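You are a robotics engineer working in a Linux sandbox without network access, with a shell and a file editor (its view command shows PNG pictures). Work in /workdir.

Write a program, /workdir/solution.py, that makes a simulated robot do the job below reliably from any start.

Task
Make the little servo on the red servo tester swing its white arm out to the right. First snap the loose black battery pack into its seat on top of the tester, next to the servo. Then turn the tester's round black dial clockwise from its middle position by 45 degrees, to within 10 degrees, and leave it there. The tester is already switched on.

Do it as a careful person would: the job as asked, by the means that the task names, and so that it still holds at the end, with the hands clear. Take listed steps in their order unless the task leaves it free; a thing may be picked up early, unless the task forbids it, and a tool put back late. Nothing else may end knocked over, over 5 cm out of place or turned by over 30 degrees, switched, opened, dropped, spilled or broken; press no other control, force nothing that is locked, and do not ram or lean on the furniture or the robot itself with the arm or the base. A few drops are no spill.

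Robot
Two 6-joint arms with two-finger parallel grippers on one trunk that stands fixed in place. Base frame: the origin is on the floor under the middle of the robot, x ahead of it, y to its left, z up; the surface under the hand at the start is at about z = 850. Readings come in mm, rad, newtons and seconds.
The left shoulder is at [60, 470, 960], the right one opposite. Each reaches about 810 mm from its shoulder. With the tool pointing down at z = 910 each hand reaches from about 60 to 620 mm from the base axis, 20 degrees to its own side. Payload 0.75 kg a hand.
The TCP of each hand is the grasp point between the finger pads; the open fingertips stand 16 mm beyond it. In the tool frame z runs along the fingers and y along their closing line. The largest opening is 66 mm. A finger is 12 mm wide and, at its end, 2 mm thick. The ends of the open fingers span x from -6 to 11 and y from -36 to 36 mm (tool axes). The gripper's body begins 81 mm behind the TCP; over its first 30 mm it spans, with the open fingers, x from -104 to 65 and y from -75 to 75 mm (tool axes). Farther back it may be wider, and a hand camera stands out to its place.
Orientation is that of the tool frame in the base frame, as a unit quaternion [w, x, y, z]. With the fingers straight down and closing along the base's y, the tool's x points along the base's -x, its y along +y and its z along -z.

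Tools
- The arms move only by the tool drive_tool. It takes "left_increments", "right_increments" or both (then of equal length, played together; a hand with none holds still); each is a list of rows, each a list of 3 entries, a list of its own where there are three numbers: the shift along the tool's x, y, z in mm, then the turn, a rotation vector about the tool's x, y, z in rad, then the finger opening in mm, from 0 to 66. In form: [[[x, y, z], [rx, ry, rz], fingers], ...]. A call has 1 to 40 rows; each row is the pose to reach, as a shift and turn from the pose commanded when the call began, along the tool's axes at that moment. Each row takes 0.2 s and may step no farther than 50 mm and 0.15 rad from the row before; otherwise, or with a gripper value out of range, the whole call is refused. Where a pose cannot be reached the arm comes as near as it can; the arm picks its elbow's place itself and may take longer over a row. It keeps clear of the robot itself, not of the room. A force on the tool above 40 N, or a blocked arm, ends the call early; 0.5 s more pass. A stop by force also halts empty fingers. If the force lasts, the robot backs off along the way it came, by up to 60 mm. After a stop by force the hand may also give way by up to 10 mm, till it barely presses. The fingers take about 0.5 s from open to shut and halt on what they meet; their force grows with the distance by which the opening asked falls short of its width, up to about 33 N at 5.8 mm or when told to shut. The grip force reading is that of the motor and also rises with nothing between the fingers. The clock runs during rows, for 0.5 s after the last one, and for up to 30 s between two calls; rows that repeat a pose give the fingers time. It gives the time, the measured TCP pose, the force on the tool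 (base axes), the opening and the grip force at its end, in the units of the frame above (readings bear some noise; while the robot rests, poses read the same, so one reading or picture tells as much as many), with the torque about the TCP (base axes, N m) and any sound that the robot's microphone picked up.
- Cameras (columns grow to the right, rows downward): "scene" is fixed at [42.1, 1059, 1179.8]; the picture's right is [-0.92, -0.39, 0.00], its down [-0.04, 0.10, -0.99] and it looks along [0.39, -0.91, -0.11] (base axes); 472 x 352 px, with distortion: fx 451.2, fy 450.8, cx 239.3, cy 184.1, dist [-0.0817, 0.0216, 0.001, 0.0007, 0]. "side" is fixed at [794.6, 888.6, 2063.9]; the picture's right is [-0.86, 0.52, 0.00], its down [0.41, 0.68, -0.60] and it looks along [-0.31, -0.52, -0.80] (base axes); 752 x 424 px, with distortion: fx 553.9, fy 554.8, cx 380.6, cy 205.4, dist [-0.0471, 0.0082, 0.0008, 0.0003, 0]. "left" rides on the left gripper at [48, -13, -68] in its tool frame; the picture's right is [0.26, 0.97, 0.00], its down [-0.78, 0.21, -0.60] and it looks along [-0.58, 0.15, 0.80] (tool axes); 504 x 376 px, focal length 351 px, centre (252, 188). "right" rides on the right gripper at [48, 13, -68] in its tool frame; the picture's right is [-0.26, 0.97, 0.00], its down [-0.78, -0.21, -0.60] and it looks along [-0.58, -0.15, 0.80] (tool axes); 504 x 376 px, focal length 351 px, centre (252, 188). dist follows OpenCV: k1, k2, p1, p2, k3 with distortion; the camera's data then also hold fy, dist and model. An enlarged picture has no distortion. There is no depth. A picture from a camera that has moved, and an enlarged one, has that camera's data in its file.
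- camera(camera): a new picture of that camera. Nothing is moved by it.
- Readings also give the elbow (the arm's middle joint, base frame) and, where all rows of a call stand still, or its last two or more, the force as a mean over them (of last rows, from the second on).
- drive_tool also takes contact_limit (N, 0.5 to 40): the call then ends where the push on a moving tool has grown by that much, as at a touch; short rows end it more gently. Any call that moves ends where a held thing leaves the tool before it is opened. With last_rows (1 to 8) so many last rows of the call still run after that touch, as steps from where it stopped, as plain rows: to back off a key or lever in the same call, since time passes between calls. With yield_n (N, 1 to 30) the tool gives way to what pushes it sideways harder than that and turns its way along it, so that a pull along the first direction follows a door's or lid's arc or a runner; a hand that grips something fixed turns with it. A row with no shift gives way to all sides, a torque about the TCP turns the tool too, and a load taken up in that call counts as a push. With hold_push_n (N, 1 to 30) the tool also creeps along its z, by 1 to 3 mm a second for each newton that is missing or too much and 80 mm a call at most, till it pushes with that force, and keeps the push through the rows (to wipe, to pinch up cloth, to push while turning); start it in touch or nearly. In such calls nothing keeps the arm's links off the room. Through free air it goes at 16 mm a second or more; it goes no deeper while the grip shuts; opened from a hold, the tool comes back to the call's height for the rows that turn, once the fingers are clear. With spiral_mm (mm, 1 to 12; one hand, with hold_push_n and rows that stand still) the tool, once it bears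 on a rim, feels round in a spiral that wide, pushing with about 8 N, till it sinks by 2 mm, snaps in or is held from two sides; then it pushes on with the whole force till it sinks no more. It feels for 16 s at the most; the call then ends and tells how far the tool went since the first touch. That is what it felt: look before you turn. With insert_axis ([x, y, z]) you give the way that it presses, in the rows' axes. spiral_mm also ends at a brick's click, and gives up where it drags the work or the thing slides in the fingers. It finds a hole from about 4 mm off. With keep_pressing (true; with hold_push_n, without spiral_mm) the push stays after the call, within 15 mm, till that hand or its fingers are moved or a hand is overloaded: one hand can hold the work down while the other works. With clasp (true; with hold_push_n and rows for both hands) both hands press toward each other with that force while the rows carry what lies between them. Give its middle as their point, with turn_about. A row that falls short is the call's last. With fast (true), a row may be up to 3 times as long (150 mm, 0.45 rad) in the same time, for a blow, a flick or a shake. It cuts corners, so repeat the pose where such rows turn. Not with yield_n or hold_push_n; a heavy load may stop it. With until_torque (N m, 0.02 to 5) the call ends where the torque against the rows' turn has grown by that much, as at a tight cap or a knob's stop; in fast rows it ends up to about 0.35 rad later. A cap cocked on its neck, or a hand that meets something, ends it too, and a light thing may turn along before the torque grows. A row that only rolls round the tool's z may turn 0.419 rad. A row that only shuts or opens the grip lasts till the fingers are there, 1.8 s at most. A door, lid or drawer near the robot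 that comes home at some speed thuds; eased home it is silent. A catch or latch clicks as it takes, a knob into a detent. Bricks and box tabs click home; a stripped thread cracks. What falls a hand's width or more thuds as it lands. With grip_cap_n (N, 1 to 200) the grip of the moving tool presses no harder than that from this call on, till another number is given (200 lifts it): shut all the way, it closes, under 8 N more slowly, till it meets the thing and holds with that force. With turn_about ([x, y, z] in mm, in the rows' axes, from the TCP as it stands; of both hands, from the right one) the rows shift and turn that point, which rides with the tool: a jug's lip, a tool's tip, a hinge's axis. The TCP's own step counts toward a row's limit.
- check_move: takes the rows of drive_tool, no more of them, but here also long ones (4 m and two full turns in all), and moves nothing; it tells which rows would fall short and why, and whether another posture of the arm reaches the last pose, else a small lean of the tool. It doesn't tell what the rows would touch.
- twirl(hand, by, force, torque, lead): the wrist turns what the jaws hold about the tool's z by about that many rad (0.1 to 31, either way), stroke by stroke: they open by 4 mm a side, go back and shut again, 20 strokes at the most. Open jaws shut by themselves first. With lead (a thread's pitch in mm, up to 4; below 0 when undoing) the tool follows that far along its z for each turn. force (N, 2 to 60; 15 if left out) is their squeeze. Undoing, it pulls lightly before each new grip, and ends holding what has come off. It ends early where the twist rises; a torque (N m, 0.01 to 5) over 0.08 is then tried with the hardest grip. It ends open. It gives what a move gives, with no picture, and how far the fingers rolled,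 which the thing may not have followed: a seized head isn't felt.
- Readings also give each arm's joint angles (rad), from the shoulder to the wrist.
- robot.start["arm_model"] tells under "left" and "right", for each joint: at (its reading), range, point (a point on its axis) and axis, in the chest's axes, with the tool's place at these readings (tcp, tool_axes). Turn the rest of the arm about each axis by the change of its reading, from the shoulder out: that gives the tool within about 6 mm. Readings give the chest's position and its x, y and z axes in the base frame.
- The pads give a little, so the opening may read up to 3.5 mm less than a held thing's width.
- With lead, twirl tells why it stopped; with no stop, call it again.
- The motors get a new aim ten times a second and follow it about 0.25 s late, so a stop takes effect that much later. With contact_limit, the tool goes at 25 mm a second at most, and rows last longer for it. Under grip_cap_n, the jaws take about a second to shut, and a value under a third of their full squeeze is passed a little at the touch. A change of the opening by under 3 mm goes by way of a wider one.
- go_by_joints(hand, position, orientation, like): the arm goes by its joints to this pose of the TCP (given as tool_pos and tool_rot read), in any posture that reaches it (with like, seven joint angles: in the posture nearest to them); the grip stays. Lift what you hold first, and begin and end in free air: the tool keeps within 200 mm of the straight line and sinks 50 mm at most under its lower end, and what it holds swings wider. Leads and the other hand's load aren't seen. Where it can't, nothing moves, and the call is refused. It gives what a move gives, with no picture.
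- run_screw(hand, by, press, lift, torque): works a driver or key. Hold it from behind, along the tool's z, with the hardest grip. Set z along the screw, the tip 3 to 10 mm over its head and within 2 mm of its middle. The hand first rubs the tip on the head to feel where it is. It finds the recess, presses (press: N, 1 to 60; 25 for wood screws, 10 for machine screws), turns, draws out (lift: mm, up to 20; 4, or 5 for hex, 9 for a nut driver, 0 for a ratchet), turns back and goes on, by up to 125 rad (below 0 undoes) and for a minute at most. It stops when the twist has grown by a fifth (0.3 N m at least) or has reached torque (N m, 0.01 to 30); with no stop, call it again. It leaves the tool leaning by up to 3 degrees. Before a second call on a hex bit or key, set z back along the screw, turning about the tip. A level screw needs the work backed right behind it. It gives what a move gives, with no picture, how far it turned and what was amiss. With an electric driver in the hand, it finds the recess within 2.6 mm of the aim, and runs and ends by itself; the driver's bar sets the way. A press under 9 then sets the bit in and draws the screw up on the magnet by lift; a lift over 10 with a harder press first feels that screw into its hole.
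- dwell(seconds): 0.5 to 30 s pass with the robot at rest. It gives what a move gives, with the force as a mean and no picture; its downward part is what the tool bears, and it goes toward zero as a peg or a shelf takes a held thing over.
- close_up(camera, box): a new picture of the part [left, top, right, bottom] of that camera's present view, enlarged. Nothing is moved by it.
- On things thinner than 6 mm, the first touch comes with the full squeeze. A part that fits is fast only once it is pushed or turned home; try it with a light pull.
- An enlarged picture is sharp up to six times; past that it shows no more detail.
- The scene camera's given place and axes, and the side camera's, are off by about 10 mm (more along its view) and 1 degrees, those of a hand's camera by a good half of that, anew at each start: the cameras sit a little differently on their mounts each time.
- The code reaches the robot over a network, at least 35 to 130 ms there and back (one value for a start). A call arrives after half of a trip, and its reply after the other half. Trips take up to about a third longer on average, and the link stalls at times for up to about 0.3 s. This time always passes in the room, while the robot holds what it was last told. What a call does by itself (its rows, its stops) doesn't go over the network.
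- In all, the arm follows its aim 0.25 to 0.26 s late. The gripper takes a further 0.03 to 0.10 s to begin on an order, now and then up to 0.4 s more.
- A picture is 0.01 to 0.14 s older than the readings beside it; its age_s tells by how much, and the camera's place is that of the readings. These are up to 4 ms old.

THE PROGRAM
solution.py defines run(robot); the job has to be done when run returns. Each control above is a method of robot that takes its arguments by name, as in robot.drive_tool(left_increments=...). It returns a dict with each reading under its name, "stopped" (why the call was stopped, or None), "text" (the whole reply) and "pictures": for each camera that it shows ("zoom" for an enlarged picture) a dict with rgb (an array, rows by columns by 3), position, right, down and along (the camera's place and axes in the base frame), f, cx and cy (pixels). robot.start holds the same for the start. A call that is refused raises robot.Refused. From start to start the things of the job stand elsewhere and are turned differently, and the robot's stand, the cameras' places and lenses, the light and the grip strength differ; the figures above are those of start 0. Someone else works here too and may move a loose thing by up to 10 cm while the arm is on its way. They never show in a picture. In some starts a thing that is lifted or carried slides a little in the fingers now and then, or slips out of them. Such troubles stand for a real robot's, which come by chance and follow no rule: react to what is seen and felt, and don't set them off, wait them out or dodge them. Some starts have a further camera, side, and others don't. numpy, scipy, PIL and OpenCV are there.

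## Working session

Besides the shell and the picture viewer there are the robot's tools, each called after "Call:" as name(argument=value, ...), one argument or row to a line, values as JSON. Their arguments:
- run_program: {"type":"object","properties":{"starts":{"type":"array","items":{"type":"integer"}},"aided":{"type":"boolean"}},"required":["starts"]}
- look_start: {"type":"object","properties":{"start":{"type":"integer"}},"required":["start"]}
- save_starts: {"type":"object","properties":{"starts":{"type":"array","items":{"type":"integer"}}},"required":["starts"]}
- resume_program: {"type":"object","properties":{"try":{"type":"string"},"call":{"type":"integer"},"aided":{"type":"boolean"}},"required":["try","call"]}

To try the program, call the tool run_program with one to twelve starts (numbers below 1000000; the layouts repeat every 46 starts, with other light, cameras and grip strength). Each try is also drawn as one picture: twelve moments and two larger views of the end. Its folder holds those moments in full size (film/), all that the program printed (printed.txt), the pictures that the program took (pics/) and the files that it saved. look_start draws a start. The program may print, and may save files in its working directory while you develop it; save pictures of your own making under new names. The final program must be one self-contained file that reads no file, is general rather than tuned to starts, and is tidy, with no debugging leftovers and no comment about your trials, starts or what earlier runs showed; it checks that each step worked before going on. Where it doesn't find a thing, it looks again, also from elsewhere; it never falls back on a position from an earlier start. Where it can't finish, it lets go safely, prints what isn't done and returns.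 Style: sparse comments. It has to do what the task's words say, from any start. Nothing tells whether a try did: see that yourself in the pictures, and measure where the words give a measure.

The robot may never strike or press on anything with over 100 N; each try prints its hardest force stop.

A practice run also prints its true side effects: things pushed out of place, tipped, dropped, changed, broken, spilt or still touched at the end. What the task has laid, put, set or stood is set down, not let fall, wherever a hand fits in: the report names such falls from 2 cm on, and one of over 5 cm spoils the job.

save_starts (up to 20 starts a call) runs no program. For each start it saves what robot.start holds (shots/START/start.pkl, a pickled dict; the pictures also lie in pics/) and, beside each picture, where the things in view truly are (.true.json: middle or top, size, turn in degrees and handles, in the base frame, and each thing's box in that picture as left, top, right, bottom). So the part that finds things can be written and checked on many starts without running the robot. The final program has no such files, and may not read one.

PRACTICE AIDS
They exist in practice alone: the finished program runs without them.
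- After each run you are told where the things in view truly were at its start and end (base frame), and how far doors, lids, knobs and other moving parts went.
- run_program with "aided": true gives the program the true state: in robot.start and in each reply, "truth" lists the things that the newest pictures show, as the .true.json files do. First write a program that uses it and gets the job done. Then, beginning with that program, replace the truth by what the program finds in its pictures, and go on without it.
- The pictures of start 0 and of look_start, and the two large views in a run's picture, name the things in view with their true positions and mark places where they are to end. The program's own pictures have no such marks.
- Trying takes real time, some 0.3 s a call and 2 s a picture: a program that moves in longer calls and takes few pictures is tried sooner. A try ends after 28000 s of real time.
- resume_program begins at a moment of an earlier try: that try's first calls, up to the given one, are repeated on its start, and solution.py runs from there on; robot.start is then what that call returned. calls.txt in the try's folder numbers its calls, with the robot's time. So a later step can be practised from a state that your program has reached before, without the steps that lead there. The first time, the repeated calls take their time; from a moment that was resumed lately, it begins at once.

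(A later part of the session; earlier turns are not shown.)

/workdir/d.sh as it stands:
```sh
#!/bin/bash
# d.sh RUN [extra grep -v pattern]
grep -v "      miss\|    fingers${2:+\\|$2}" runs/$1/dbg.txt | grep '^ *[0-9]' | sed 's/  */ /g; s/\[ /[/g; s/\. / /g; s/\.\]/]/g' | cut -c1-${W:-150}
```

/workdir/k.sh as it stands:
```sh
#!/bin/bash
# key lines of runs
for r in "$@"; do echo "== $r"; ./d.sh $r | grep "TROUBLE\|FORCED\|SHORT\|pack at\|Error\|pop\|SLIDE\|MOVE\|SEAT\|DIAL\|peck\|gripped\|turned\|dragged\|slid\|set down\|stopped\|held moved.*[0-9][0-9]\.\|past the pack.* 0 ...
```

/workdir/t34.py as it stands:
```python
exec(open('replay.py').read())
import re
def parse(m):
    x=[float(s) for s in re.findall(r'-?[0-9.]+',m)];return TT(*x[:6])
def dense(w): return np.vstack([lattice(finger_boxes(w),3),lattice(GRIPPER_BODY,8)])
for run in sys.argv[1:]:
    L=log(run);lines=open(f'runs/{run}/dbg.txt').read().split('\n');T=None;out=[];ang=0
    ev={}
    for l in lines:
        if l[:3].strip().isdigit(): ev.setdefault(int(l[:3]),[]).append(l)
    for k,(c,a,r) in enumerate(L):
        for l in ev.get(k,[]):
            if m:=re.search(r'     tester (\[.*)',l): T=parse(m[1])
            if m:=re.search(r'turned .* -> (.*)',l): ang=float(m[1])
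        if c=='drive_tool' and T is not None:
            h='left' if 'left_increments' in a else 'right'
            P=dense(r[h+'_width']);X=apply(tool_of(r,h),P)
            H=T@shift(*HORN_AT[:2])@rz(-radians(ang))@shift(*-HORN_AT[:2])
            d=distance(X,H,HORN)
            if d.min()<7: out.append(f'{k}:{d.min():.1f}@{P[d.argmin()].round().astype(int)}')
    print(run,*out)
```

```bash
cd /workdir && ./k.sh 025_start93 025_start104 025_start126 025_start96 025_start112 025_start127; python3 t34.py 025_start93 025_start104 025_start126 025_start96 025_start112 025_start127
```

```text
== 025_start93
11 pack at [493.4 47.1 865 ] r[0 0 -87.9] up|11 SLIDE ('left', 59) [-58.7 -23.6 0 ]|20 gripped servo 24.3 19.4|21 slid [2.6 -2.7 -0.1]|26 dragged [-61.1 -19.3 0 ]|31 pack at [506.1 45 865 ] r[0 0 -86.3] up|31 SLIDE ('left', 35) [-11.5 4.4 0 ]|38 gripped servo 20.1 19.4|39 slid [2 0.4 0.6]|44 dragged [-73.2 -18.7 0 ]|49 pack at [502.4 46.1 865 ] r[0 0 -86.4] up|49 SEAT ('left', 8) 1.8|64 gripped 47.5 33.2 off [0.5 1.9 3 ]|72 peck [0 0] [0.2 1.4 4.7] r[0.1 0.2 -0.2] -> [-1 0.7 -0.9] r[0 0.6 -0.2] True|80 DIAL ('left', 8, 104) -45|88 gripped dial 23.0 9.4 off [-1 -0.6 3.1]|89 turned -46 -> 46.4|97 SLIDE ('left', 151) [73.4 -18.2 0 ]|104 gripped servo 54.7 19.3|105 slid [-10.2 -0.9 4.1]|109 dragged [-3.3 -1.4 0 ]|
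== 025_start104
11 pack at [449.1 -245.9 865 ] r[0 0 -87.1] up|11 SLIDE ('right', 34) [-3.2 56.5 0 ]|19 gripped servo 19.7 18.8|20 slid [-0.1 4.7 -1.6]|25 dragged [-1.7 51.8 0 ]|30 pack at [454.8 -251 865 ] r[0 0 -88.9] up|30 MOVE PACK right 40 [380 -120 865] r[0 0 60] False|37 gripped 43.5 33.2 off [-1.3 -1 -1.8]|43 set down [-2 3.8 2.7]|52 pack at [379.9 -121.1 865 ] r[0 0 60] up|52 SEAT ('left', 43) 2.2|68 gripped 43.1 33.2 off [-0.2 -2 -0.1]|75 'stopped in row 4 (left hand)|77 'stopped in row 4 (left hand)|80 'heard: snap', 'stopped in row 8 (left hand)|81 peck [0 0] [-0.4 -0.7 8.9] r[-0.3 -0.3 -0.1] -> [-0.2 1.7 0.2] r[0.8 0.5 0.6] True|84 'stopped in row 3 (left hand)|86 'stopped in row 4 (left hand)|90 'stopped in row 3 (left hand)|92 'stopped in row 3 (left hand)|97 DIAL ('right', 5, 70) -45|107 gripped dial 23.5 10.2 off [-2.1 -0.2 3.6]|108 turned -34 -> 33.7|116 DIAL ('right', 1, 33) -7|124 gripped dial 23.0 9.7 off [4.2 -0.2 -0.8]|125 turned -9 -> 46.2|133 SLIDE ('right', 34) [-10.4 -50.8 0 ]|140 gripped servo 19.8 19.7|141 slid [2.5 -11 -0.3]|146 dragged [-0.2 12.9 0 ]|
== 025_start126
11 pack at [504.8 -213.2 865 ] r[0 0 -88.2] up|11 SLIDE ('left', 28) [-31.9 -24.1 0 ]|20 gripped servo 20.9 18.0|21 slid [-0.7 -3.7 0.5]|26 dragged [-31.9 -18.4 0 ]|33 pack at [500.8 -210.5 865 ] r[0 0 -88.9] up|33 SEAT ('right', 21) 2.6|47 gripped 43.2 33.3 off [-0.8 0.7 -0.4]|54 peck [0 0] [0.6 1.3 3.2] r[0.1 -0 -0.1] -> [0.6 1 3.1] r[0.2 -0.1 -0.4] False|59 'heard: snap', 'stopped in row 9 (right hand)|60 peck [-0.4 -0.8] [-0.6 -1.3 4.5] r[-0.2 -0.4 0.3] -> [-1.1 -1.2 0.1] r[-0.5 0.1 -0.1] True|68 DIAL ('left', 7, 154) -45|78 gripped dial 23.3 9.8 off [0.9 0.1 -1 ]|79 turned -44 -> 44.2|
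== 025_start96
11 pack at [452.8 -76.3 865 ] r[-0 -0 -91.6] up|11 SLIDE ('left', 150) [-3.5 -59.9 0 ]|21 gripped servo 54.1 16.5|22 slid [2.1 -3.2 -0.4]|26 dragged [-3.4 -58.6 0 ]|31 pack at [445.4 -100.3 865 ] r[-0 -0 -90.9] up|31 MOVE PACK right 29 [420 -80 865] r[0 0 180] False|40 gripped 47.4 27.9 off [-1.5 0.9 1.1]|47 set down [-0.9 1.6 -0.8]|58 pack at [416.8 -89.6 865 ] r[-0 -0 -179.2] up|58 SEAT ('left', 21) 1.4|73 gripped 43.2 27.9 off [0.1 1.5 1.6]|78 past the pack [1 0.2 0 ] r[-0 -0 0] 0.34 21|81 peck [0 0] [0.2 -0.2 4.3] r[-0.2 0.1 0.2] -> [0.9 -2 0.4] r[-0.9 -0.1 0.3] True|89 DIAL ('left', 9, 345) -45|97 gripped dial 22.9 10.9 off [1.7 -0.1 -0 ]|98 turned -46 -> 46.5|106 SLIDE ('left', 165) [-4.1 8.9 0 ]|114 gripped servo 57.1 16.2|115 slid [-2.1 1 1.2]|119 dragged [-0.1 -50.8 0 ]|123 SLIDE ('left', 150) [-12.4 22.2 0 ]|130 gripped servo 49.5 16.8|131 slid [1.9 5.9 -0.8]|135 dragged [2 -30.6 0 ]|
== 025_start112
11 pack at [450.2 -149.4 865 ] r[0 0 -88.7] up|11 MOVE PACK right 18 [420 -160 865] r[0 0 75] False|18 gripped 43.8 23.8 off [1.1 -1.2 -1.3]|24 set down [-0.9 -0.9 1.6]|33 pack at [419.5 -161.8 865 ] r[0 0 75.5] up|33 SEAT ('right', 41) 1.1|48 gripped 43.3 24.2 off [0 -1.1 0.6]|50 held moved [0.2 0 -18.3]|56 peck [0 0] [-1.1 1.5 3.9] r[0.3 0.1 0 ] -> [-0.5 2.3 -0.7] r[0.8 0.1 0.5] True|64 SLIDE ('right', 75) [21.8 49.2 0 ]|72 gripped servo 55.7 18.7|73 slid [2.6 2.2 0.3]|77 dragged [20.5 50.5 0 ]|81 DIAL ('right', 4, 667) -45|89 gripped dial 23.6 10.9 off [0.7 0.4 0.1]|90 turned -29 -> 28.6|98 DIAL ('right', 3, 655) -16|106 gripped dial 23.3 11.6 off [0 0.3 1.2]|107 turned -18 -> 46.5|115 SLIDE ('left', 399) [1.1 -18.1 0 ]|124 gripped servo 47.5 18.9|126 slid [2.8 11.4 2.7]|131 dragged [16.6 46.5 0 ]|137 SLIDE ('right', 83) [7 -48.8 0 ]|144 gripped servo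 57.6 18.6|145 slid [-2.3 0.5 1.5]|149 dragged [-0.6 3.5 0 ]|
== 025_start127
11 pack at [452 3.7 865 ] r[0 0 -89.6] up|11 MOVE PACK right 18 [460 0 865] r[0 0 0] False|18 gripped 43.1 32.7 off [-0.7 -0.5 0.1]|25 set down [-1.2 -1.3 1.1]|36 pack at [454.4 -19.1 865 ] r[0 0 2.1] up|36 SEAT ('left', 40) 0.1|51 gripped 43.4 33.0 off [-0.2 -0.2 -0.1]|59 peck [0 0] [-0.4 -1.3 6.7] r[0.1 -0 -0 ] -> [0.6 0.1 -0.5] r[0.8 -0.4 0 ] True|67 SLIDE ('left', 398) [-18.3 50.6 0 ]|75 gripped servo 47.6 17.4|76 'heard: pop']|82 slid [-5.7 -5.7 0.3]|87 dragged [-11.5 44.6 0 ]|91 DIAL ('left', 3, 454) -45|99 gripped dial 23.0 9.6 off [2.8 -0.8 0.1]|100 turned -34 -> 33.4|108 DIAL ('left', 2, 453) -14|116 gripped dial 22.9 10.0 off [0.2 -0.5 0.7]|117 turned -15 -> 46.2|125 SLIDE ('left', 395) [-10.5 -44.8 0 ]|132 gripped servo 47.7 17.5|133 'heard: pop']|138 slid [5 2.7 1.1]|143 dragged [-7.2 2.1 -0 ]|
025_start93 20:5.3@[15 12  3] 37:6.8@[ 15 -28   3] 38:5.0@[ 15 -21   3] 72:5.7@[-27 -26 -45] 73:5.7@[-27 -26 -45] 74:6.9@[-27 -30 -45] 91:5.3@[ 21 -41 -24] 105:-3.5@[ -7 -49 -42] 106:-3.5@[-16 -42 -55] 107:-3.5@[-10 -52 -47]
025_start104 18:5.9@[ 15 -25   3] 19:5.9@[ 15 -21   3] 22:5.5@[15 36  3] 59:5.3@[ -2  55 -24] 83:4.4@[  1  52 -30] 84:3.0@[ -5  52 -24] 86:6.2@[ -6  48 -14] 127:6.8@[ 18 -33  -5] 140:6.1@[ 15 -10   3] 141:4.6@[ 18 -24  -5] 142:4.6@[ 18 -24  -5] 143:-2.1@[ 15 -36   3]
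025_start126 19:4.5@[ 15 -30   3] 20:3.4@[ 15 -21   3]
025_start96 114:5.6@[15 29  3] 115:-0.4@[15 29  0] 116:-0.7@[15 29  0] 117:2.3@[15 33  3] 131:-3.5@[13 25  3] 132:-3.5@[13 25  3] 133:-3.1@[13 33  3]
025_start112 88:0.8@[-27 -19 -35] 89:0.7@[-27 -12 -35] 90:1.4@[-27  15 -35] 91:1.6@[-27  15 -35] 92:3.5@[-27  19 -35] 105:1.0@[-27 -19 -35] 106:-0.6@[-27 -14 -35] 107:1.4@[-27  12 -35] 108:1.4@[-27  12 -35] 143:4.9@[-15 -33 -14] 144:0.9@[-15 -29 -14]
025_start127 94:4.5@[-4 38 16] 98:0.6@[  7  41 -24] 111:5.2@[-4 37 16] 115:-0.2@[  4  41 -24] 119:5.4@[ 18  37 -14]
```

```bash
cd /workdir && cat src/p3_vis.py
```

```text
# ---------------------------------------------------------------- pictures

class View:
    """A picture, the pose of its camera and what may hide things in it, as (pose, boxes)."""

    def __init__(self, picture, at, blockers):
        self.at, self.blockers = at, list(blockers)
        self.focal, self.centre = picture["f"], np.array([picture["cx"], picture["cy"]]) - .5
        self.rgb = balanced(np.asarray(picture["rgb"], np.float32))
        self.size = np.array(self.rgb.shape[1::-1])
        r, g, b = self.rgb.transpose(2, 0, 1).copy()
        self.layers = {"red": r, "green": g, "redness": r - (g + b) / 2, "yellowness": g - b}

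    def project(self, X, T=np.eye(4)):
        Y = apply(inv(self.at) @ T, X)
        return Y[..., :2] / np.maximum(Y[..., 2:], 1) * self.focal + self.centre

    def shows(self, X, T=np.eye(4), border=2, also=()):
        uv, X = self.project(X, T), apply(T, X)
        ok = ((uv > border) & (uv < self.size - 1 - border)).all(-1)
        for at, boxes in [*self.blockers, *also]:
            ok[ok] = ~hidden(apply(inv(at), X[ok]), apply(inv(at), self.at[:3, 3]), boxes)
        return ok


def balanced(rgb):
    """The picture without its colour cast, which shows in the light and nearly grey parts."""
    pixels = rgb[::3, ::3].reshape(-1, 3) + 1
    pixels = pixels[(pixels.max(1) < 250) & (pixels.min(1) > .55 * pixels.max(1))]
    if len(pixels) < 100:
        return rgb
    pixels = pixels[pixels[:, 1] >= np.percentile(pixels[:, 1], 60)]
    return rgb / np.median(pixels / pixels[:, 1:2], 0)


def camera_pose(picture, position):
    u, _, v = np.linalg.svd(np.c_[picture["right"], picture["down"], picture["along"]])
    return pose(u @ v, position)


def sample(image, uv):
    flat = np.clip(uv, -9, 9000).astype(np.float32).reshape(len(uv), -1, 2)
    out = cv2.remap(image, flat, None, cv2.INTER_LINEAR, borderMode=cv2.BORDER_REPLICATE)
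    return out.reshape(uv.shape[:-1] + image.shape[2:])


def blur(image, sigma):
    return cv2.GaussianBlur(np.asarray(image, np.float32), None, sigma)


def hidden(X, eye, boxes):
    """Points whose line of sight passes through one of the boxes."""
    out = np.zeros(X.shape[:-1], bool)
    ray = eye - X + 1e-9
    for box in np.reshape(boxes, (-1, 3, 2)):
        a, b = (box[:, 0] - X) / ray, (box[:, 1] - X) / ray
        enter, leave = np.minimum(a, b).max(-1), np.maximum(a, b).min(-1)
        out |= (np.maximum(enter, 0) < leave) & (enter < 1)
    return out


def rectangle(x0, x1, y0, y1, step):
    """Points along its sides, away from the corners, and their outward normals."""
    corners = np.array([[x0, y0], [x1, y0], [x1, y1], [x0, y1], [x0, y0]], float)
    points, normals = [], []
    for a, b in zip(corners, corners[1:]):
        length = norm(b - a)
        n = max(1, int(.75 * length / step))
        points += [(a + b) / 2 + (b - a) / length * step * (k - (n - 1) / 2) for k in range(n)]
        normals += [np.array([b[1] - a[1], a[0] - b[0]]) / length] * n
    return np.array(points), np.array(normals)


def circle(x, y, r, step=1.5):
    a = np.linspace(0, 2 * pi, max(8, int(2 * pi * r / step)), endpoint=False)
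    normals = np.c_[cos(a), sin(a)]
    return normals * r + [x, y], normals


class Outlines:
    """Edges of upright parts: (kind, outline, [(height, inset), ...], farthest search in mm)."""

    def __init__(self, parts, solids):
        rings = max(len(part[2]) for part in parts)
        self.points = np.vstack([
            np.stack([np.c_[p - n * inset, np.full(len(p), z)] for z, inset in (profile * rings)[:rings]], 1)
            for _, (p, n), profile, _ in parts])
        self.normals = np.vstack([np.c_[n, np.zeros(len(n))] for _, (_, n), _, _ in parts])
        self.kinds = np.array([kind for kind, (p, _), _, _ in parts for _ in p])
        self.limits = np.array([limit for _, (p, _), _, limit in parts for _ in p])
        self.solids = solids


EDGE_KINDS = {"dark": ("red", -1, .25), "light": ("green", 1, .2), "red": ("redness", 1, .45),
              "yellow": ("yellowness", 1, .35)}


def find_edges(model, view, T, reach):
    """For each visible edge point: the point, its normal in the picture, the edge's place along it, found."""
    eye = apply(inv(T), view.at[:3, 3])
    along = np.cross([0, 0, 1], model.normals)
    outward = np.cross(along, model.points[:, 0] - eye)
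    outward *= np.sign((outward * model.normals).sum(1, keepdims=True))
    X = model.points[np.arange(len(along)), np.einsum("nkj,nj->nk", model.points, outward).argmax(1)]
    seen = view.shows(X, T, 6, [(T, model.solids)])
    if seen.sum() < 6:
        return None
    X, along, kinds, limits = X[seen], along[seen], model.kinds[seen], model.limits[seen]
    uv = view.project(X, T)
    along = view.project(X + along, T) - uv
    normal = np.c_[along[:, 1], -along[:, 0]] / norm(along, axis=1, keepdims=True)
    scale = ((view.project(X + model.normals[seen], T) - uv) * normal).sum(1)
    normal *= np.sign(scale)[:, None]
    s = np.arange(-np.ceil(reach) - 3, np.ceil(reach) + 3.1, .5)
    lines = (uv[:, None, None] + normal[:, None, None] * s[:, None]
             + along[:, None, None] * np.linspace(-.45, .45, 4)[:, None, None])
    s = s[4:-4]
    offset, found = np.zeros(len(X)), np.zeros(len(X), bool)
    for kind in set(kinds):
        layer, sign, contrast = EDGE_KINDS[kind]
        mine = kinds == kind
        profile = cv2.GaussianBlur(sample(view.layers[layer], lines[mine]).mean(1) * sign, (7, 1), 1.2)
        slope, inner, outer = (profile[:, :-2] - profile[:, 2:])[:, 3:-3], profile[:, :-8], profile[:, 8:]
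        step = (inner - outer) / (abs(inner) + abs(outer) + 4)
        limit = np.clip(limits[mine] * abs(scale[mine]), 1.5, reach)[:, None]
        peak = np.pad((slope[:, 1:-1] >= slope[:, :-2]) & (slope[:, 1:-1] > slope[:, 2:]), ((0, 0), (1, 1)))
        peak &= (abs(s) <= limit) & (step > .6 * contrast) & (inner - outer > 3)
        score = peak * np.minimum(step, 2 * contrast) * (1 - .4 * (s / limit) ** 2)
        row, k = np.arange(len(score)), np.clip(score.argmax(1), 1, len(s) - 2)
        a, b, c = slope[row, k - 1], slope[row, k], slope[row, k + 1]
        offset[mine] = s[k] + .25 * np.clip((a - c) / np.minimum(a - 2 * b + c, -1e-6), -1, 1)
        found[mine] = score[row, k] > 0
    return X, normal, (uv * normal).sum(1) + offset, found


def fit_edges(model, view, guess, reaches, trust=(0,) * 6):
    """Pose that lays the model's edges on the picture's, and for each edge point in view whether it fits."""
    T, nudges = guess, np.diag([1e-4] * 3 + [1e-2] * 3)
    for reach in reaches:
        if (edges := find_edges(model, view, T, reach)) is None:
            return guess, np.zeros(1, bool)
        X, normal, at, found = edges

        def misses(T):
            return (view.project(X, T) * normal).sum(1) - at

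        for share in (.5, .35, .25):
            r, D = misses(T), inv(guess) @ T
            J = np.stack([(misses(moved(T, d)) - r) / d.sum() for d in nudges], 1)
            w = found / (1 + (r / max(reach * share, .4)) ** 2) ** 2
            damping = np.diag(np.add([30 * reach ** 2] * 3 + [.01] * 3, trust))
            pull = J.T @ (w * r) + trust * np.r_[rotvec(D), D[:3, 3]]
            T = moved(T, -np.linalg.solve(J.T @ (J * w[:, None]) + damping, pull))
    return T, found & (abs(misses(T)) < .8)


# ---------------------------------------------------------------- seeing the tester

CELL = 4.
GROUND = grid(240, 860, -640, 640, CELL, TABLE)
FLAT = [(0, 0)]
SEAT_PARTS = [("dark", rectangle(14, 62, 0, 52, 2), FLAT, 99), ("light", rectangle(45.3, 50.7, 15.7, 18.3, 1.2), FLAT, 3),
              ("light", rectangle(25, 31, 14.7, 16.05, 2.2), FLAT, 2), ("yellow", circle(28, 26, 4.45), [(0, 0), (.5, 0)], 3),
              ("light", rectangle(27.3, 28.7, 12.4, 18.4, 2.2), FLAT, 2), ("yellow", circle(48, 26, 4.45), [(0, 0), (.5, 0)], 3)]
OTHER_PARTS = [("dark", rectangle(-3, 15, -42, -14, 2), FLAT, 99),
               ("dark", circle(*DIAL_AT[:2], 13.5, 2), [(0, 0), (2, 0), (DIAL_TOP, 2.2)], 99),
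               ("dark", circle(-3.6, 44, 4.6, 2.5), FLAT, 99),
               ("red", rectangle(-67.6, 67.6, -54.7, 54.7, 4), [(-24.3, 0), (-3.5, 0), (0, 3.5)], 99),
               ("yellow", circle(42, -28, 7.8), [(0, 0), (5.6, 0), (6.6, 1)], 99),
               ("light", circle(*HORN_AT[:2], 5.5), [(39.3, 0), (42.3, 0)], 4),
               *[("light", circle(x, y, 2.1), [(.3, 0)], 3) for x, y in ((-62, -49), (62, -49), (-62, 49))]]
SOLIDS = [(-58, -18, 16, 36, 0, 36), (-65, -11, 16, 36, 24, 28), (-46, -30, -32, -16, 0, 17), (1, 11, -38, -18, 0, 6)]
BARE_TESTER = Outlines(SEAT_PARTS + OTHER_PARTS, SOLIDS)
LOADED_TESTER = Outlines(OTHER_PARTS, SOLIDS + [(15, 61, 1, 51, 0, 30)])


@lru_cache
def tester_pattern(turn):
    X = apply(rz(-turn), grid(-104, 104, -104, 104, CELL))
    outside, dark = distance(X, np.eye(4), CASE), distance(X, np.eye(4), SEAT + SERVO + DIAL + SWITCH) <= 0
    return np.where(outside > 0, -outside / 25 * (outside < 20), np.where(dark, -1.5, 1)).astype(np.float32)


def redness(view, X, T=np.eye(4)):
    r, g, _ = np.moveaxis(sample(view.rgb, view.project(X, T)), -1, 0)
    return np.clip(((r - g) / (r + g + 10) - .25) * 8, -1, 1)


def search_tester(view, model, near=None):
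    """The tester's pose, anywhere in the view or close to the pose near; or None."""
    X = GROUND + [0, 0, TESTER_TOP - TABLE]
    red = view.shows(X) * redness(view, X)
    turns = radians(np.arange(0, 360, 7.5))
    scores = np.array([cv2.filter2D(red, -1, tester_pattern(turn), borderType=cv2.BORDER_CONSTANT) for turn in turns])
    scores = (scores * (blur(red > 0, 8) > .2)).reshape(len(turns), -1)
    X, best = X.reshape(-1, 3), scores.max(1)
    if near is None:
        peaks = [k for k in np.argsort(-best) if best[k] >= max(best[k - 1], best[k + 1 - len(best)], 1)]
        guesses = [shift(*X[scores[k].argmax()]) @ rz(turns[k]) for k in peaks[:5]]
    else:
        scores = np.where(norm(X - near[:3, 3], axis=1) < 45, scores, -inf)
        guesses = [near] + [shift(*X[scores[k].argmax()]) @ rz(turns[k])
                            for k in np.argsort(abs(wrap(turns - yaw(near))))[:3]]
    if not guesses:
        return None
    T, _ = max((fit_edges(model, view, T, (16, 12, 9, 6, 4, 2, 2)) for T in guesses),
               key=lambda fit: fit[1].mean() * fit[1].sum())
    T, fits = fit_edges(model, view, T, (6, 4, 2, 2))
    dbg("    tester", show(T), round(fits.mean(), 2), fits.sum())
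    sure = fits.mean() > .42 and fits.sum() > 60 or near is not None and fits.mean() > .55 and fits.sum() > 30
    return T if sure and tilt(T) < .25 else None


def red_case_at(view, tester):
    """Whether the picture is red where the case's top should show, and not red around it."""
    X, here = grid(-130, 130, -130, 130, 4).reshape(-1, 3), np.eye(4)
    top = X[(distance(X - [0, 0, 10], here, CASE) < -5) & (distance(X, here, SEAT + SERVO + DIAL + SWITCH + BUTTON) > 5)]
    for points, hiding, wanted in ((top, SOLIDS, (.5, 1)), (X - [0, 0, 30], [(-76, 76, -63, 63, -30, 0)], (0, .08))):
        seen = view.shows(points, tester, also=[(tester, hiding)])
        if seen.sum() > 10 and not wanted[0] <= np.mean(redness(view, points, tester)[seen] > 0) <= wanted[1]:
            return False
    return True


def seat_is_bare(view, tester):
    r, g, b = sample(view.rgb, view.project(grid(23, 53, 21, 31, 1), tester)).T
    return np.mean((g > 1.5 * b + 3) & (g > .5 * r)) > .04


def read_dial(view, tester):
    """Clockwise angle of the dial's white mark from the middle position, or None."""
    angles, step = radians(np.arange(-120, 120)), .2
    X = apply(rz(-angles), grid(-3.6, 3.6, 3.2, 8.8, step).reshape(-1, 3)).reshape(len(angles), -1, 37, 3)
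    top = tester @ shift(*DIAL_AT[:2], DIAL_TOP)
    light = np.log(sample(view.layers["green"], view.project(X, top)) + 5)
    ridge = light[..., 7:-7] - np.maximum(light[..., :-14], light[..., 14:])
    ridge = np.minimum(ridge[..., :-2], np.minimum(ridge[..., 1:-1], ridge[..., 2:]))
    score = (ridge.mean(1) + np.percentile(ridge, 20, axis=1)).max(1) / 2
    dbg("    mark", degrees(angles[score.argmax()]), round(score.max(), 2))
    if score.max() < .25 or not view.shows(X[score.argmax(), :, 18], top).all():
        return None
    return np.average(angles, weights=np.maximum(score - .85 * score.max(), 0))


def bare_ground(view, things):
    """For each cell of the table: 1 where it is bare, -1 where something lies, 0 where it isn't seen."""
    light, unit = np.log(view.rgb + 8), view.focal / (view.at[2, 3] - TABLE)
    kernel = np.ones((int(4 * unit) * 2 + 1,) * 2, np.uint8)
    green = blur(light[..., 1], .7)
    thin = np.maximum(*(cv2.morphologyEx(green, op, kernel) for op in (cv2.MORPH_BLACKHAT, cv2.MORPH_TOPHAT)))
    hue = blur(light[..., ::2] - light[..., 1:2], 1)
    uv, seen = view.project(GROUND), view.shows(GROUND, border=6, also=things)
    seen = cv2.erode(seen.astype(np.uint8), np.ones((5, 5))) > 0
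    if not seen.any():
        return seen * 0
    hue = norm(hue - np.median(sample(hue, uv)[seen], 0), axis=-1)
    odd = (thin > .3) | (hue > .4) | (green < np.percentile(sample(green, uv)[seen], 75) - 1.5)
    return seen * np.where(sample(cv2.dilate(np.float32(odd), np.ones((3, 3))), uv) > .5, -1, 1)


# ---------------------------------------------------------------- seeing the pack

LETTER_STROKES = [
    (-16.49, 5.62, -16.27, 10.29, -14.33, 5.68, -12.32, 10.27, -12.19, 5.57), (-10.59, 8.48, -9.65, 9.12, -8.44, 8.77,
    -7.99, 5.33), (-8.64, 7.49, -10.5, 7.27, -10.85, 5.91, -9.77, 5.32, -8.31, 6.2), (-6.53, 8.86, -6.57, 5.5),
    (-6.58, 8.44, -5.4, 8.97), (-4.18, 8.83, -4.2, 5.53), (-4.2, 8.46, -3.04, 8.96), (-0.91, 8.99, -1.84, 8.31, -1.87,
    6.08, -0.68, 5.24, 0.73, 5.92, 0.76, 8.33, -0.22, 9.01), (1.7, 8.85, 2.75, 5.31, 3.99, 8.9, 5.15, 5.31, 6.26,
    8.82), (6.94, 8.82, 8.31, 5.24, 9.73, 8.8), (11.85, 8.92, 10.85, 8.26, 10.78, 6.05, 11.94, 5.15, 13.37, 5.78,
    13.48, 8.12, 12.61, 8.88), (14.99, 10.12, 14.97, 5.38), (16.67, 9.56, 16.59, 5.49, 17.31, 5.24), (16.18, 8.75,
    17.29, 8.77), (-15.14, -0.04, -12.68, -0.09, -12.12, 1.28, -12.75, 2.02, -15.08, 2.12, -15.09, -2.37, -12.47,
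    -2.27, -11.82, -1.26, -12.76, 0.14), (-10.79, -2.4, -8.78, 2.31, -6.84, -2.43), (-10.05, -0.9, -7.71, -0.91),
    (-6.61, 2.03, 1.38, 1.97), (-4.86, 2.07, -4.87, -2.45), (-0.38, 1.99, -0.41, -2.49), (5.85, 1.95, 2.72, 1.97, 2.7,
    -2.47, 5.98, -2.5), (2.64, -0.19, 5.62, -0.21), (7.41, -2.54, 7.42, 1.96, 10.23, 1.85, 10.96, 0.89, 10.37, -0.36,
    7.48, -0.53), (9.4, -0.44, 10.85, -2.6), (12.21, 1.97, 13.95, -0.73, 15.72, 1.94), (13.94, -0.54, 13.94, -2.59),
    (-5.42, -10.29, -5.45, -5.64, -7.87, -9.19, -4.7, -9.27), (-3.28, -9.97, -3.32, -10.35), (-0.92, -8.06, -1.66,
    -6.72, -0.93, -5.72, 0.54, -5.81, 1.08, -6.95, 0.51, -7.69, -1.69, -8.55, -1.38, -10.3, 0.53, -10.43, 1.2, -9.18,
    0.36, -7.81), (4.22, -5.85, 6.16, -10.55, 8.14, -5.88)]
SIGN_BOXES = [(-10, -18.23, 2.61, .64), (-10, -18.23, .64, 2.61), (10, -16.99, 2.37, 1.16)]
LABEL_STEP = .25
LABEL_GRID = grid(-19, 19, -22.5, 13, LABEL_STEP, PACK_BOX[5])


def draw_label(X):
    """The white print on the pack's top, 0 to 1, at the points X."""
    xy = X[..., :2]
    gap = np.min([(abs(xy - box[:2]) - box[2:]).max(-1) for box in SIGN_BOXES], 0)
    for stroke in LETTER_STROKES:
        corners = np.reshape(stroke, (-1, 2))
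        for a, b in zip(corners, corners[1:]):
            t = np.clip((xy - a) @ (b - a) / ((b - a) @ (b - a)), 0, 1)
            gap = np.minimum(gap, norm(xy - a - t[..., None] * (b - a), axis=-1) - .4)
    return np.clip(.5 - gap / .3, 0, 1).astype(np.float32)


LABEL = draw_label(LABEL_GRID)


def contrast_of(image, sigma, step=LABEL_STEP):
    a = blur(image, sigma / step)
    a = a - blur(a, 2.5 / step)
    return a / np.sqrt(blur(a * a, 4 / step) + .02 * (a * a).mean() + 1e-9)


def fit_label(view, T):
    """Pose that lays the pack's print on the picture, and how well the two agree, up to 1."""
    X = LABEL_GRID
    for sigma in (1.2, 1, .8, .6, .5, .4, .3, .3, .3):
        seen = view.shows(X[::4, ::4], T).repeat(4, 0).repeat(4, 1)[:X.shape[0], :X.shape[1]]
        if seen.mean() < .4:
            return T, 0
        have, want = contrast_of(sample(view.layers["green"], view.project(X, T)), sigma), contrast_of(LABEL, sigma)
        gy, gx = np.gradient((have + want) / 2, LABEL_STEP)
        ray = X - apply(inv(T), view.at[:3, 3])
        g = np.stack([gx, gy, -(gx * ray[..., 0] + gy * ray[..., 1]) / ray[..., 2]], -1)
        J, r = np.concatenate([np.cross(X - [0, 0, PACK_BOX[5]], g), g], -1)[seen], (have - want)[seen]
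        w = 1 / (1 + blur((have - want) ** 2, 8)[seen] / .5)
        damping = np.diag([1e5 * sigma ** 4] * 3 + [1] * 3)
        x = -np.linalg.solve(J.T @ (J * w[:, None]) + damping, J.T @ (w * r))
        T = moved(T @ shift(z=PACK_BOX[5]), x) @ shift(z=-PACK_BOX[5])
    return T, np.corrcoef(have[seen], want[seen])[0, 1]


def search_label(view, poses, radius):
    """The pack within radius of one of the poses, or None."""
    want = contrast_of(cv2.resize(blur(LABEL, 2), (39, 36), interpolation=cv2.INTER_AREA), .6, 1)
    X = grid(-19 - radius, 19 + radius, -22.25 - radius, 12.75 + radius, 1, PACK_BOX[5])
    poses = np.reshape(poses, (-1, 4, 4))
    image = blur(view.layers["green"], .4 * view.focal / apart(view.at, poses[0])[0])
    guesses = []
    for T in poses:
        score = cv2.matchTemplate(contrast_of(sample(image, view.project(X, T)), .6, 1), want, cv2.TM_CCOEFF_NORMED)
        _, best, _, (x, y) = cv2.minMaxLoc(score)
        guesses.append((best, T @ shift(x - radius, y - radius)))
    for _, T in sorted(guesses, key=lambda guess: -guess[0])[:3]:
        T, match = fit_label(view, T)
        dbg("    label", show(T), round(match, 2))
        if match > .7:
            return T
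    return None


def variants(view, T, lifts, turns):
    """The pose T, nearer to the camera by each of the lifts and turned by each of the turns in degrees."""
    lift, turn = product(lifts, radians(turns))
    toward = view.at[:3, 3] - T[:3, 3]
    return shift(*np.outer(toward / norm(toward), lift)) @ T @ rz(turn)


def box_scores(view, layers, T, box):
    """How well a black box at each of the poses T explains the picture, up to 1."""
    rim, normal = rectangle(*box[:4], 4)
    eye = apply(inv(T), view.at[:3, 3])
    z = np.where(eye[:, :2] @ normal.T > (rim * normal).sum(1), box[4], box[5])
    gap = max(2, 3 * norm(eye[0]) / view.focal)
    outer, inner = (np.dstack([np.broadcast_to(rim + out * normal, z.shape + (2,)), z]) for out in (gap, -gap))
    top = grid(-.8, .8, -.8, .8, .4, 1).reshape(-1, 3) * box[1::2]
    outer, inner, top = (sample(layers, view.project(X, T)) for X in (outer, inner, top))
    step = np.clip((outer - inner)[..., 0] / .45, -.5, 1) * (outer[..., 2] > .9) * (inner[..., 2] > .9)
    inside = np.hstack([top, inner])[..., 0]
    bright = np.clip((inside - np.minimum(np.median(inside, 1, keepdims=True) + .2, 0)) / .3, 0, 1).mean(1)
    return step.mean(1) - bright - 2 * top[..., 1].mean(1)


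def near_to(T, radius):
    return lambda X: norm((X - T[:3, 3])[..., :2], axis=-1) < radius


def search_box(view, level, things, allowed, boxes=(FLAT_BOX, STANDING_BOX), guess=None):
    """Pose, box and score of a black thing of the pack's size that rests at that level, or None."""
    X = GROUND + [0, 0, level - TABLE + 25]
    uv, seen = view.project(X), view.shows(X, also=things)
    if not seen.any():
        return None
    light = np.log(blur(view.rgb, .7) + 6)
    light -= np.percentile(sample(light, uv)[seen], 85, axis=0)
    rows, columns = np.mgrid[:view.size[1]:4, :view.size[0]:4]
    rays = np.dstack([(np.dstack([columns, rows]) - view.centre) / view.focal, np.ones(rows.shape)])
    clear = cv2.resize(np.float32(view.shows(300 * rays, view.at)), view.size)
    colour = np.clip(4 * np.ptp(blur(light, 1), axis=2) - 1.4, 0, 1)
    kernel = np.ones((int(4 * view.focal / (view.at[2, 3] - level)) * 2 + 1,) * 2)
    unprinted = cv2.morphologyEx(light.max(2), cv2.MORPH_OPEN, kernel)
    layers = np.float32(np.dstack([unprinted + 1.1, colour, clear]))
    dark = seen & (sample(layers, uv)[..., 0] < 0)
    blobs = (blur(dark, 3) - .7 * blur(dark, 9)) * allowed(X)
    peaks = (blobs == cv2.dilate(blobs, np.ones((7, 7)))) & (blobs > .1)
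    found = []
    for at, box in itertools.product(X[peaks][np.argsort(-blobs[peaks])[:6]], boxes):
        T = shift(at[0], at[1], level + box[5])
        for steps, turns in ((np.arange(-15, 16, 3), range(0, 180, 10)), (np.arange(-2, 2.1, .8), range(-6, 7, 2))):
            x, y, turn = product(steps, steps, radians(turns))
            tries = shift(x, y) @ T @ rz(turn)
            scores = box_scores(view, layers, tries, box) * allowed(tries[:, :3, 3])
            k = np.argmax(scores + (0 if guess is None else .2 * (tries[:, :3, 0] @ guess[:3, 0]) ** 2))
            T = tries[k]
        found.append((T, box, scores[k]))
    dbg("    boxes", *[f"{s:.2f} {T[:2, 3].round()} {b[1]};" for T, b, s in sorted(found, key=lambda f: -f[2])[:3]])
    return max((box for box in found if box[2] > .5), key=lambda box: box[2], default=None)


# ---------------------------------------------------------------- seeing the fingers

FINGER_OUTLINE = np.array([[-11.5, 35.5, -14], [-1.6, 33, 16], [8.8, 33, 16], [14.6, 46.9, -14]])


def fingers_offset(view, tool, image):
    """Where the open fingertips appear in the image, relative to where they should."""
    t = np.linspace(.12, .88, 10)[:, None]
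    sides = [(a * [1, s, 1], b * [1, s, 1]) for s in (1, -1) for a, b in zip(FINGER_OUTLINE, FINGER_OUTLINE[1:])]
    X = np.vstack([a + t * (b - a) for a, b in sides])
    along = np.repeat([(b - a) / norm(b - a) for a, b in sides], len(t), 0)
    uv = view.project(X, tool)
    along = view.project(X + along, tool) - uv
    normal = (np.c_[along[:, 1], -along[:, 0]] / norm(along, axis=1, keepdims=True)).reshape(2, -1, 2)
    uv = uv.reshape(normal.shape)
    normal = (normal * np.sign(((uv - uv.mean(1, keepdims=True)) * normal).sum((1, 2), keepdims=True))).reshape(-1, 2)
    best = np.zeros(3)
    for step, count, gap in ((1.5, 12, 6), (.5, 4, 3), (.15, 4, 1.5)):
        tries = best + step * np.transpose(product(*[range(-count, count + 1)] * 3))
        uv = view.project(X + tries[:, None], tool)
        scores = np.clip(sample(image, uv + gap * normal) - sample(image, uv - gap * normal), -1, gap ** .5 / 2).mean(1)
        best = tries[scores.argmax()]
    dbg("    fingers", best, round(scores.max(), 2))
    return best
```

```bash
cd /workdir && cat t34.py; cat t37.py t38.py; W=150 ./d.sh 025_start93 "tester \|label\|boxes" | sed -n 1,200p | tail -40
```

```text
exec(open('replay.py').read())
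import re
def parse(m):
    x=[float(s) for s in re.findall(r'-?[0-9.]+',m)];return TT(*x[:6])
def dense(w): return np.vstack([lattice(finger_boxes(w),3),lattice(GRIPPER_BODY,8)])
for run in sys.argv[1:]:
    L=log(run);lines=open(f'runs/{run}/dbg.txt').read().split('\n');T=None;out=[];ang=0
    ev={}
    for l in lines:
        if l[:3].strip().isdigit(): ev.setdefault(int(l[:3]),[]).append(l)
    for k,(c,a,r) in enumerate(L):
        for l in ev.get(k,[]):
            if m:=re.search(r'     tester (\[.*)',l): T=parse(m[1])
            if m:=re.search(r'turned .* -> (.*)',l): ang=float(m[1])
        if c=='drive_tool' and T is not None:
            h='left' if 'left_increments' in a else 'right'
            P=dense(r[h+'_width']);X=apply(tool_of(r,h),P)
            H=T@shift(*HORN_AT[:2])@rz(-radians(ang))@shift(*-HORN_AT[:2])
            d=distance(X,H,HORN)
            if d.min()<7: out.append(f'{k}:{d.min():.1f}@{P[d.argmin()].round().astype(int)}')
    print(run,*out)
from solution import *
import pickle,glob
rows=[]
for f in sorted(glob.glob('runs/02[1-4]*/log.pkl')):
    L=pickle.load(open(f,'rb'));out=[]
    for i,(n,k,r) in enumerate(L):
        if n!='drive_tool': continue
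        h='left' if 'left_increments' in k else 'right'
        T=pose(Rotation.from_quat(np.roll(r[h+'_tool_rot'],-1)).as_matrix(),r[h+'_tool_pos'])
        sp=spare_reach(h,T);st='force' in str(r.get('stopped'))
        rows.append((sp,norm(r[h+'_contact_force']),st))
        if st: out.append(f'{i}:{sp:.0f}')
    if out: print(f[5:-8],*out)
rows=np.array(rows)
for a,b in ((-9,3),(3,6),(6,10),(10,15),(15,20),(20,30),(30,50),(50,500)):
    m=(rows[:,0]>=a)&(rows[:,0]<b);print(a,b,m.sum(),'stops',int(rows[m,2].sum()),np.percentile(rows[m,1],[50,90,100]).round())
from solution import *
import glob
num=lambda s:[float(x) for x in re.findall(r'-?[0-9.]+',s)]
for f in sorted(glob.glob('runs/0[12]*/dbg.txt')):
    if f[5:8]<'021': continue
    ls=open(f).read().split('\n');last=None;out=[]
    for i,l in enumerate(ls):
        if ' tester at ' in l:
            y=num(l.split('tester at')[1])[5]
            if last and last[3]: out.append(f'h{HANDLE[last[0]]} a{degrees(ASKEW[last[0]]):.0f} w{last[3]:.0f} plan{last[1]:.0f} extra{degrees(wrap(radians(y-last[2]-last[1]*last[4]))):.0f}{"" if last[4] else "(grip only)"}')
            last=None;yaw0=y
        if 'SLIDE' in l: v=num(l.split('SLIDE')[1]);last=[int(v[0]),v[6],yaw0,0,0]
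        if 'gripped servo' in l and last: last[3]=num(l.split('servo')[1])[0]
        if ' slid [' in l and last: last[4]=1
    if out: print(f[5:-8],' | '.join(out))
 33 82.1 close left 80 35 0.6 jump [-1.3 1.5 -0.7] r[0.4 -0.4 -0.6] q [0.46 0.41 1.32 -0.17 0.91 -2.81]
 35 84.9 close left 30 35 0.7 jump [-0.3 -1.9 0.2] r[-0.3 0.1 -0.3] q [0.45 0.47 1.39 -0.2 0.78 -2.78]
 38 91.0 gripped servo 20.1 19.4
 39 92.5 slid [2 0.4 0.6] r[-0.2 0.2 0 ]
 44 98.6 dragged [-73.2 -18.7 0 ] r[0 0 28.2]
 49 108.1 pack at [502.4 46.1 865 ] r[0 0 -86.4] up
 49 108.1 SEAT ('left', 8) 1.8
 51 112.7 close left 80 8 1.8 jump [-1.5 -3.4 -1.8] r[0.4 0.1 -0.3] q [0.41 0.75 0.79 -0.12 1.1 -2.91]
 53 115.3 close left 40 8 1.7 jump [-0.6 -1 0.3] r[-0.2 -0.1 -0.2] q [0.42 0.78 0.87 -0.14 0.99 -2.87]
 55 117.7 close left 15 8 1.7 jump [-0.1 -0.6 -0.3] r[-0 -0.3 -0.1] q [0.42 0.83 0.84 -0.14 0.96 -2.88]
 59 132.6 close left 80 8 0.2 jump [-5 -4.6 -7.1] r[2.2 0.9 -0.7] q [0.6 0.65 1.05 0.44 1.13 2.1 ]
 61 134.7 close left 30 8 0.2 jump [2.2 -0 0.9] r[-0.6 0.2 -0.4] q [0.63 0.69 1.18 0.45 0.96 2.03]
 64 139.4 gripped 47.5 33.2 off [0.5 1.9 3 ] r[0.8 -0.4 -0.1]
 66 141.2 held moved [0.7 2.3 0.7] r[-0.7 1.3 -0.5]
 69 155.0 held moved [-0 0 -2.5] r[3.1 -0.6 0.2]
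 69 155.0 past the pack [-0.4 -0 0 ] r[0 -0 0.2] 0.69 40
 72 161.7 # drive_tool ['heard: snap']
 72 161.7 peck [0 0] [0.2 1.4 4.7] r[0.1 0.2 -0.2] -> [-1 0.7 -0.9] r[0 0.6 -0.2] True
 79 170.3 in seat [2.5 0.3 -7.3] r[1.2 -3 0.4]
 80 170.3 mark -1.0 1.98
 80 170.3 dial 0.0
 80 170.3 DIAL ('left', 8, 104) -45
 82 175.1 close left 80 104 0.6 jump [-0.5 3 4.9] r[0.8 -1.8 0.1] q [0.67 0.73 0.78 -0.48 1.41 -1.94]
 84 178.1 close left 32 104 0.6 jump [-0.5 -1.9 -0.2] r[-0.1 -0.2 -0.5] q [0.66 0.73 0.96 -0.54 1.24 -1.85]
 85 178.1 mark 6.000000000000001 2.18
 85 178.1 dial 0.1
 88 184.4 gripped dial 23.0 9.4 off [-1 -0.6 3.1] r[0 0 -0.2]
 89 188.4 turned -46 -> 46.4
 96 197.4 in seat [2.3 0.1 -7.3] r[1.3 -2.8 0.4]
 97 197.4 mark 43.0 1.99
 97 197.4 dial 42.3
 97 197.4 SLIDE ('left', 151) [73.4 -18.2 0 ] r[-0 -0 -28.2]
 99 203.8 close left 80 151 4.0 jump [4.9 0.1 9.4] r[0.5 -4 -1.1] q [0.73 0.82 0.79 -0.94 1.54 -1.52]
101 206.7 close left 30 151 4.0 jump [-0.8 -2.6 -1 ] r[0.1 0 -0.5] q [0.71 0.81 0.98 -1.01 1.39 -1.35]
104 212.2 gripped servo 54.7 19.3
105 216.0 slid [-10.2 -0.9 4.1] r[0.4 -1.1 0.7]
109 220.7 dragged [-3.3 -1.4 0 ] r[0 -0 0]
112 224.8 in seat [2.4 1.4 -5.9] r[-0.5 -1.6 0.5]
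113 224.8 mark 41.0 2.18
113 224.8 dial 41.8
```

View /workdir/runs/025_start93/film.png

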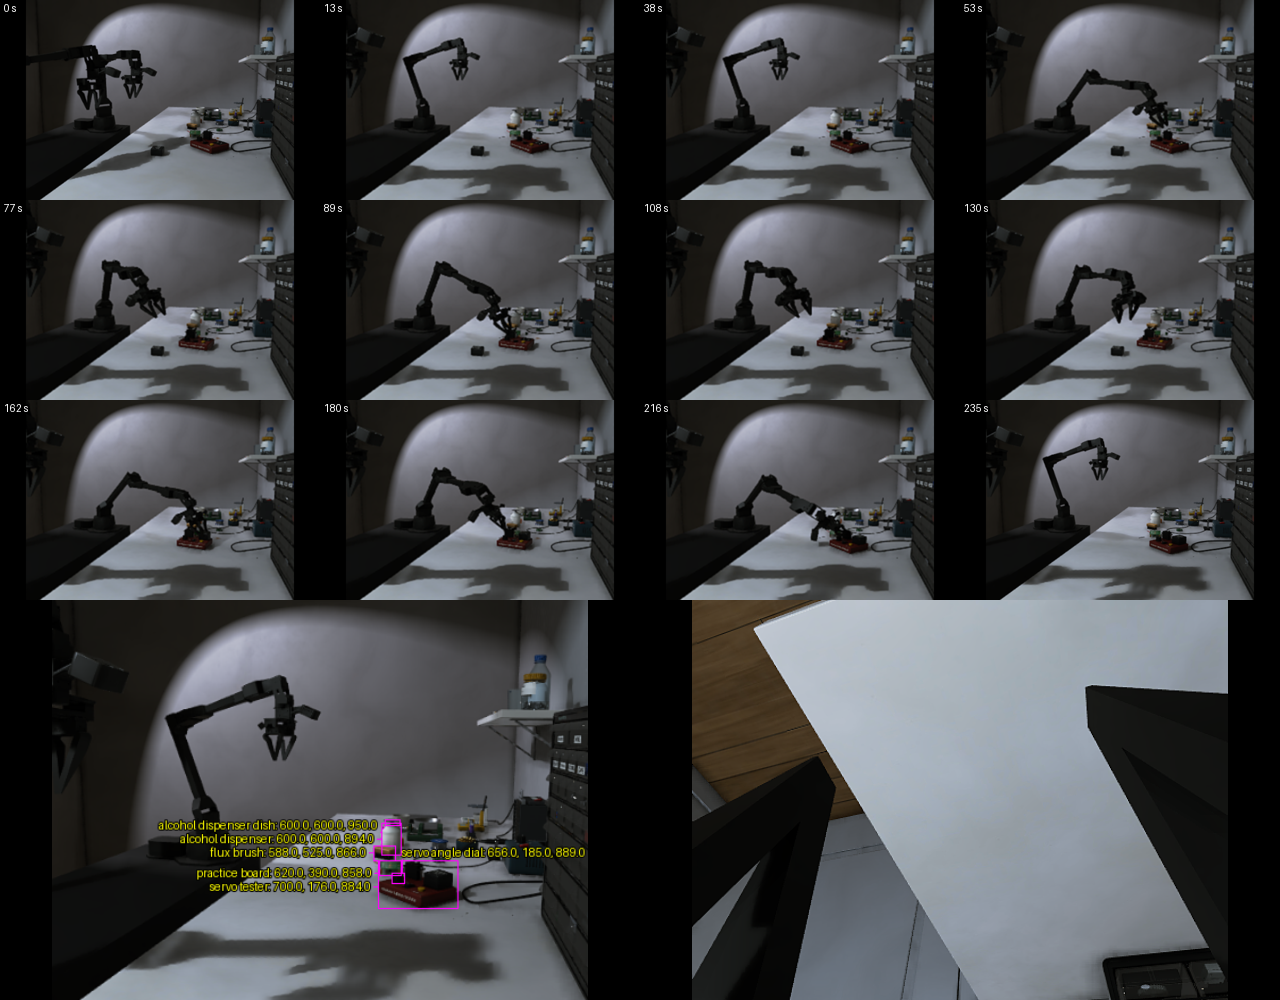

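```bash
cd /workdir && W=150 ./d.sh 025_start127 "tester \|label\|boxes" | sed -n '/^ *67 /,$p' | head -70; grep -l "heard: pop" runs/02[1-5]*/dbg.txt; for f in runs/02[1-5]*/dbg.txt; do grep -H "SLIDE" $f | awk -F'[(,)]' '{split($1,a,"/"); if ($3+0>=216) print a[2], $2, $3, $4}'; done
```

```text
 67 153.7 mark 0.0 2.09
 67 153.7 dial 0.2
 67 153.7 SLIDE ('left', 398) [-18.3 50.6 0 ] r[0 0 28]
 70 171.4 close left 80 398 2.2 jump [5.9 -2.5 2.9] r[3.5 -0.1 1.7] q [0.14 0.8 0.84 0.83 1.4 1.64]
 72 173.8 close left 30 398 2.7 jump [0.1 -0.4 -0.2] r[-0.9 0.3 0.5] q [0.16 0.88 0.83 0.84 1.35 1.67]
 75 179.1 gripped servo 47.6 17.4
 76 180.7 # drive_tool ['heard: pop']
 77 183.9 # drive_tool ['heard: snap']
 82 192.8 slid [-5.7 -5.7 0.3] r[0.4 -0.4 -0.5]
 87 198.7 dragged [-11.5 44.6 0 ] r[0 0 27.7]
 90 204.0 in seat [0 -0.5 -1.3] r[-3.4 0.6 0.3]
 91 204.0 mark -1.0 1.94
 91 204.0 dial -0.1
 91 204.0 DIAL ('left', 3, 454) -45
 93 208.5 close left 80 454 6.0 jump [-0.8 3 5.7] r[1.7 2.5 0.5] q [0.4 0.62 1.11 0.49 0.81 2.39]
 95 211.1 close left 44 454 5.4 jump [2.1 -0.7 -1.1] r[-0.4 0.1 0.1] q [0.4 0.67 1.12 0.58 0.75 2.32]
 96 211.1 mark 1.0 1.78
 96 211.1 dial -0.0
 99 218.0 gripped dial 23.0 9.6 off [2.8 -0.8 0.1] r[0 0.5 0.2]
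100 221.1 turned -34 -> 33.4
107 230.7 in seat [0 -0.7 -1.9] r[-3.8 0.6 0.4]
108 230.7 mark 33.0 2.03
108 230.7 dial 31.5
108 230.7 DIAL ('left', 2, 453) -14
110 235.0 close left 80 453 1.5 jump [-2.1 3.1 4.9] r[1.2 2.7 0.7] q [0.42 0.67 0.96 0.36 0.97 2.52]
112 237.5 close left 44 453 1.1 jump [2.2 -0.5 -0.2] r[0.1 -0.1 0 ] q [0.42 0.69 1.03 0.42 0.85 2.47]
113 237.5 mark 31.0 1.79
113 237.5 dial 31.2
116 244.0 gripped dial 22.9 10.0 off [0.2 -0.5 0.7] r[-0 0.1 -0.1]
117 246.0 turned -15 -> 46.2
124 254.8 in seat [0.1 -0.5 -2.1] r[-3.8 0.7 0.5]
125 254.8 mark 43.0 2.06
125 254.8 dial 46.0
125 254.8 SLIDE ('left', 395) [-10.5 -44.8 0 ] r[0 -0 -27.7]
127 260.1 close left 80 395 1.8 jump [1.8 -2.9 6.7] r[4.3 2.8 0.5] q [0.42 0.41 1.36 0.35 0.95 2.41]
129 262.8 close left 30 395 2.0 jump [2.3 -2.4 -1.5] r[-0.4 -1.5 0.3] q [0.39 0.48 1.41 0.5 0.87 2.28]
132 268.5 gripped servo 47.7 17.5
133 270.4 # drive_tool ['heard: pop']
134 273.5 # drive_tool ['heard: snap']
138 280.6 slid [5 2.7 1.1] r[-0.2 0.5 0.3]
143 286.7 dragged [-7.2 2.1 -0 ] r[-0 0 -0.9]
146 291.4 in seat [-1.4 -0.8 -3.6] r[-5.1 4.6 0.7]
147 291.4 mark 45.0 2.01
147 291.4 dial 45.9
runs/022_start16/dbg.txt
runs/024_start81/dbg.txt
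runs/025_start127/dbg.txt
022_start16 'left'  386  [13.8  3.1  0. ] r[-0.  0. 12.]
024_start81 'left'  397  [21.3 29.1  0. ] r[ 0.  0. 28.]
024_start81 'left'  394  [-0.  0.  0.] r[ 0.  -0.  -9.4]
025_start112 'left'  399  [  1.1 -18.1   0. ] r[-0. -0. -0.]
025_start127 'left'  398  [-18.3  50.6   0. ] r[ 0.  0. 28.]
025_start127 'left'  395  [-10.5 -44.8   0. ] r[  0.   -0.  -27.7]
```

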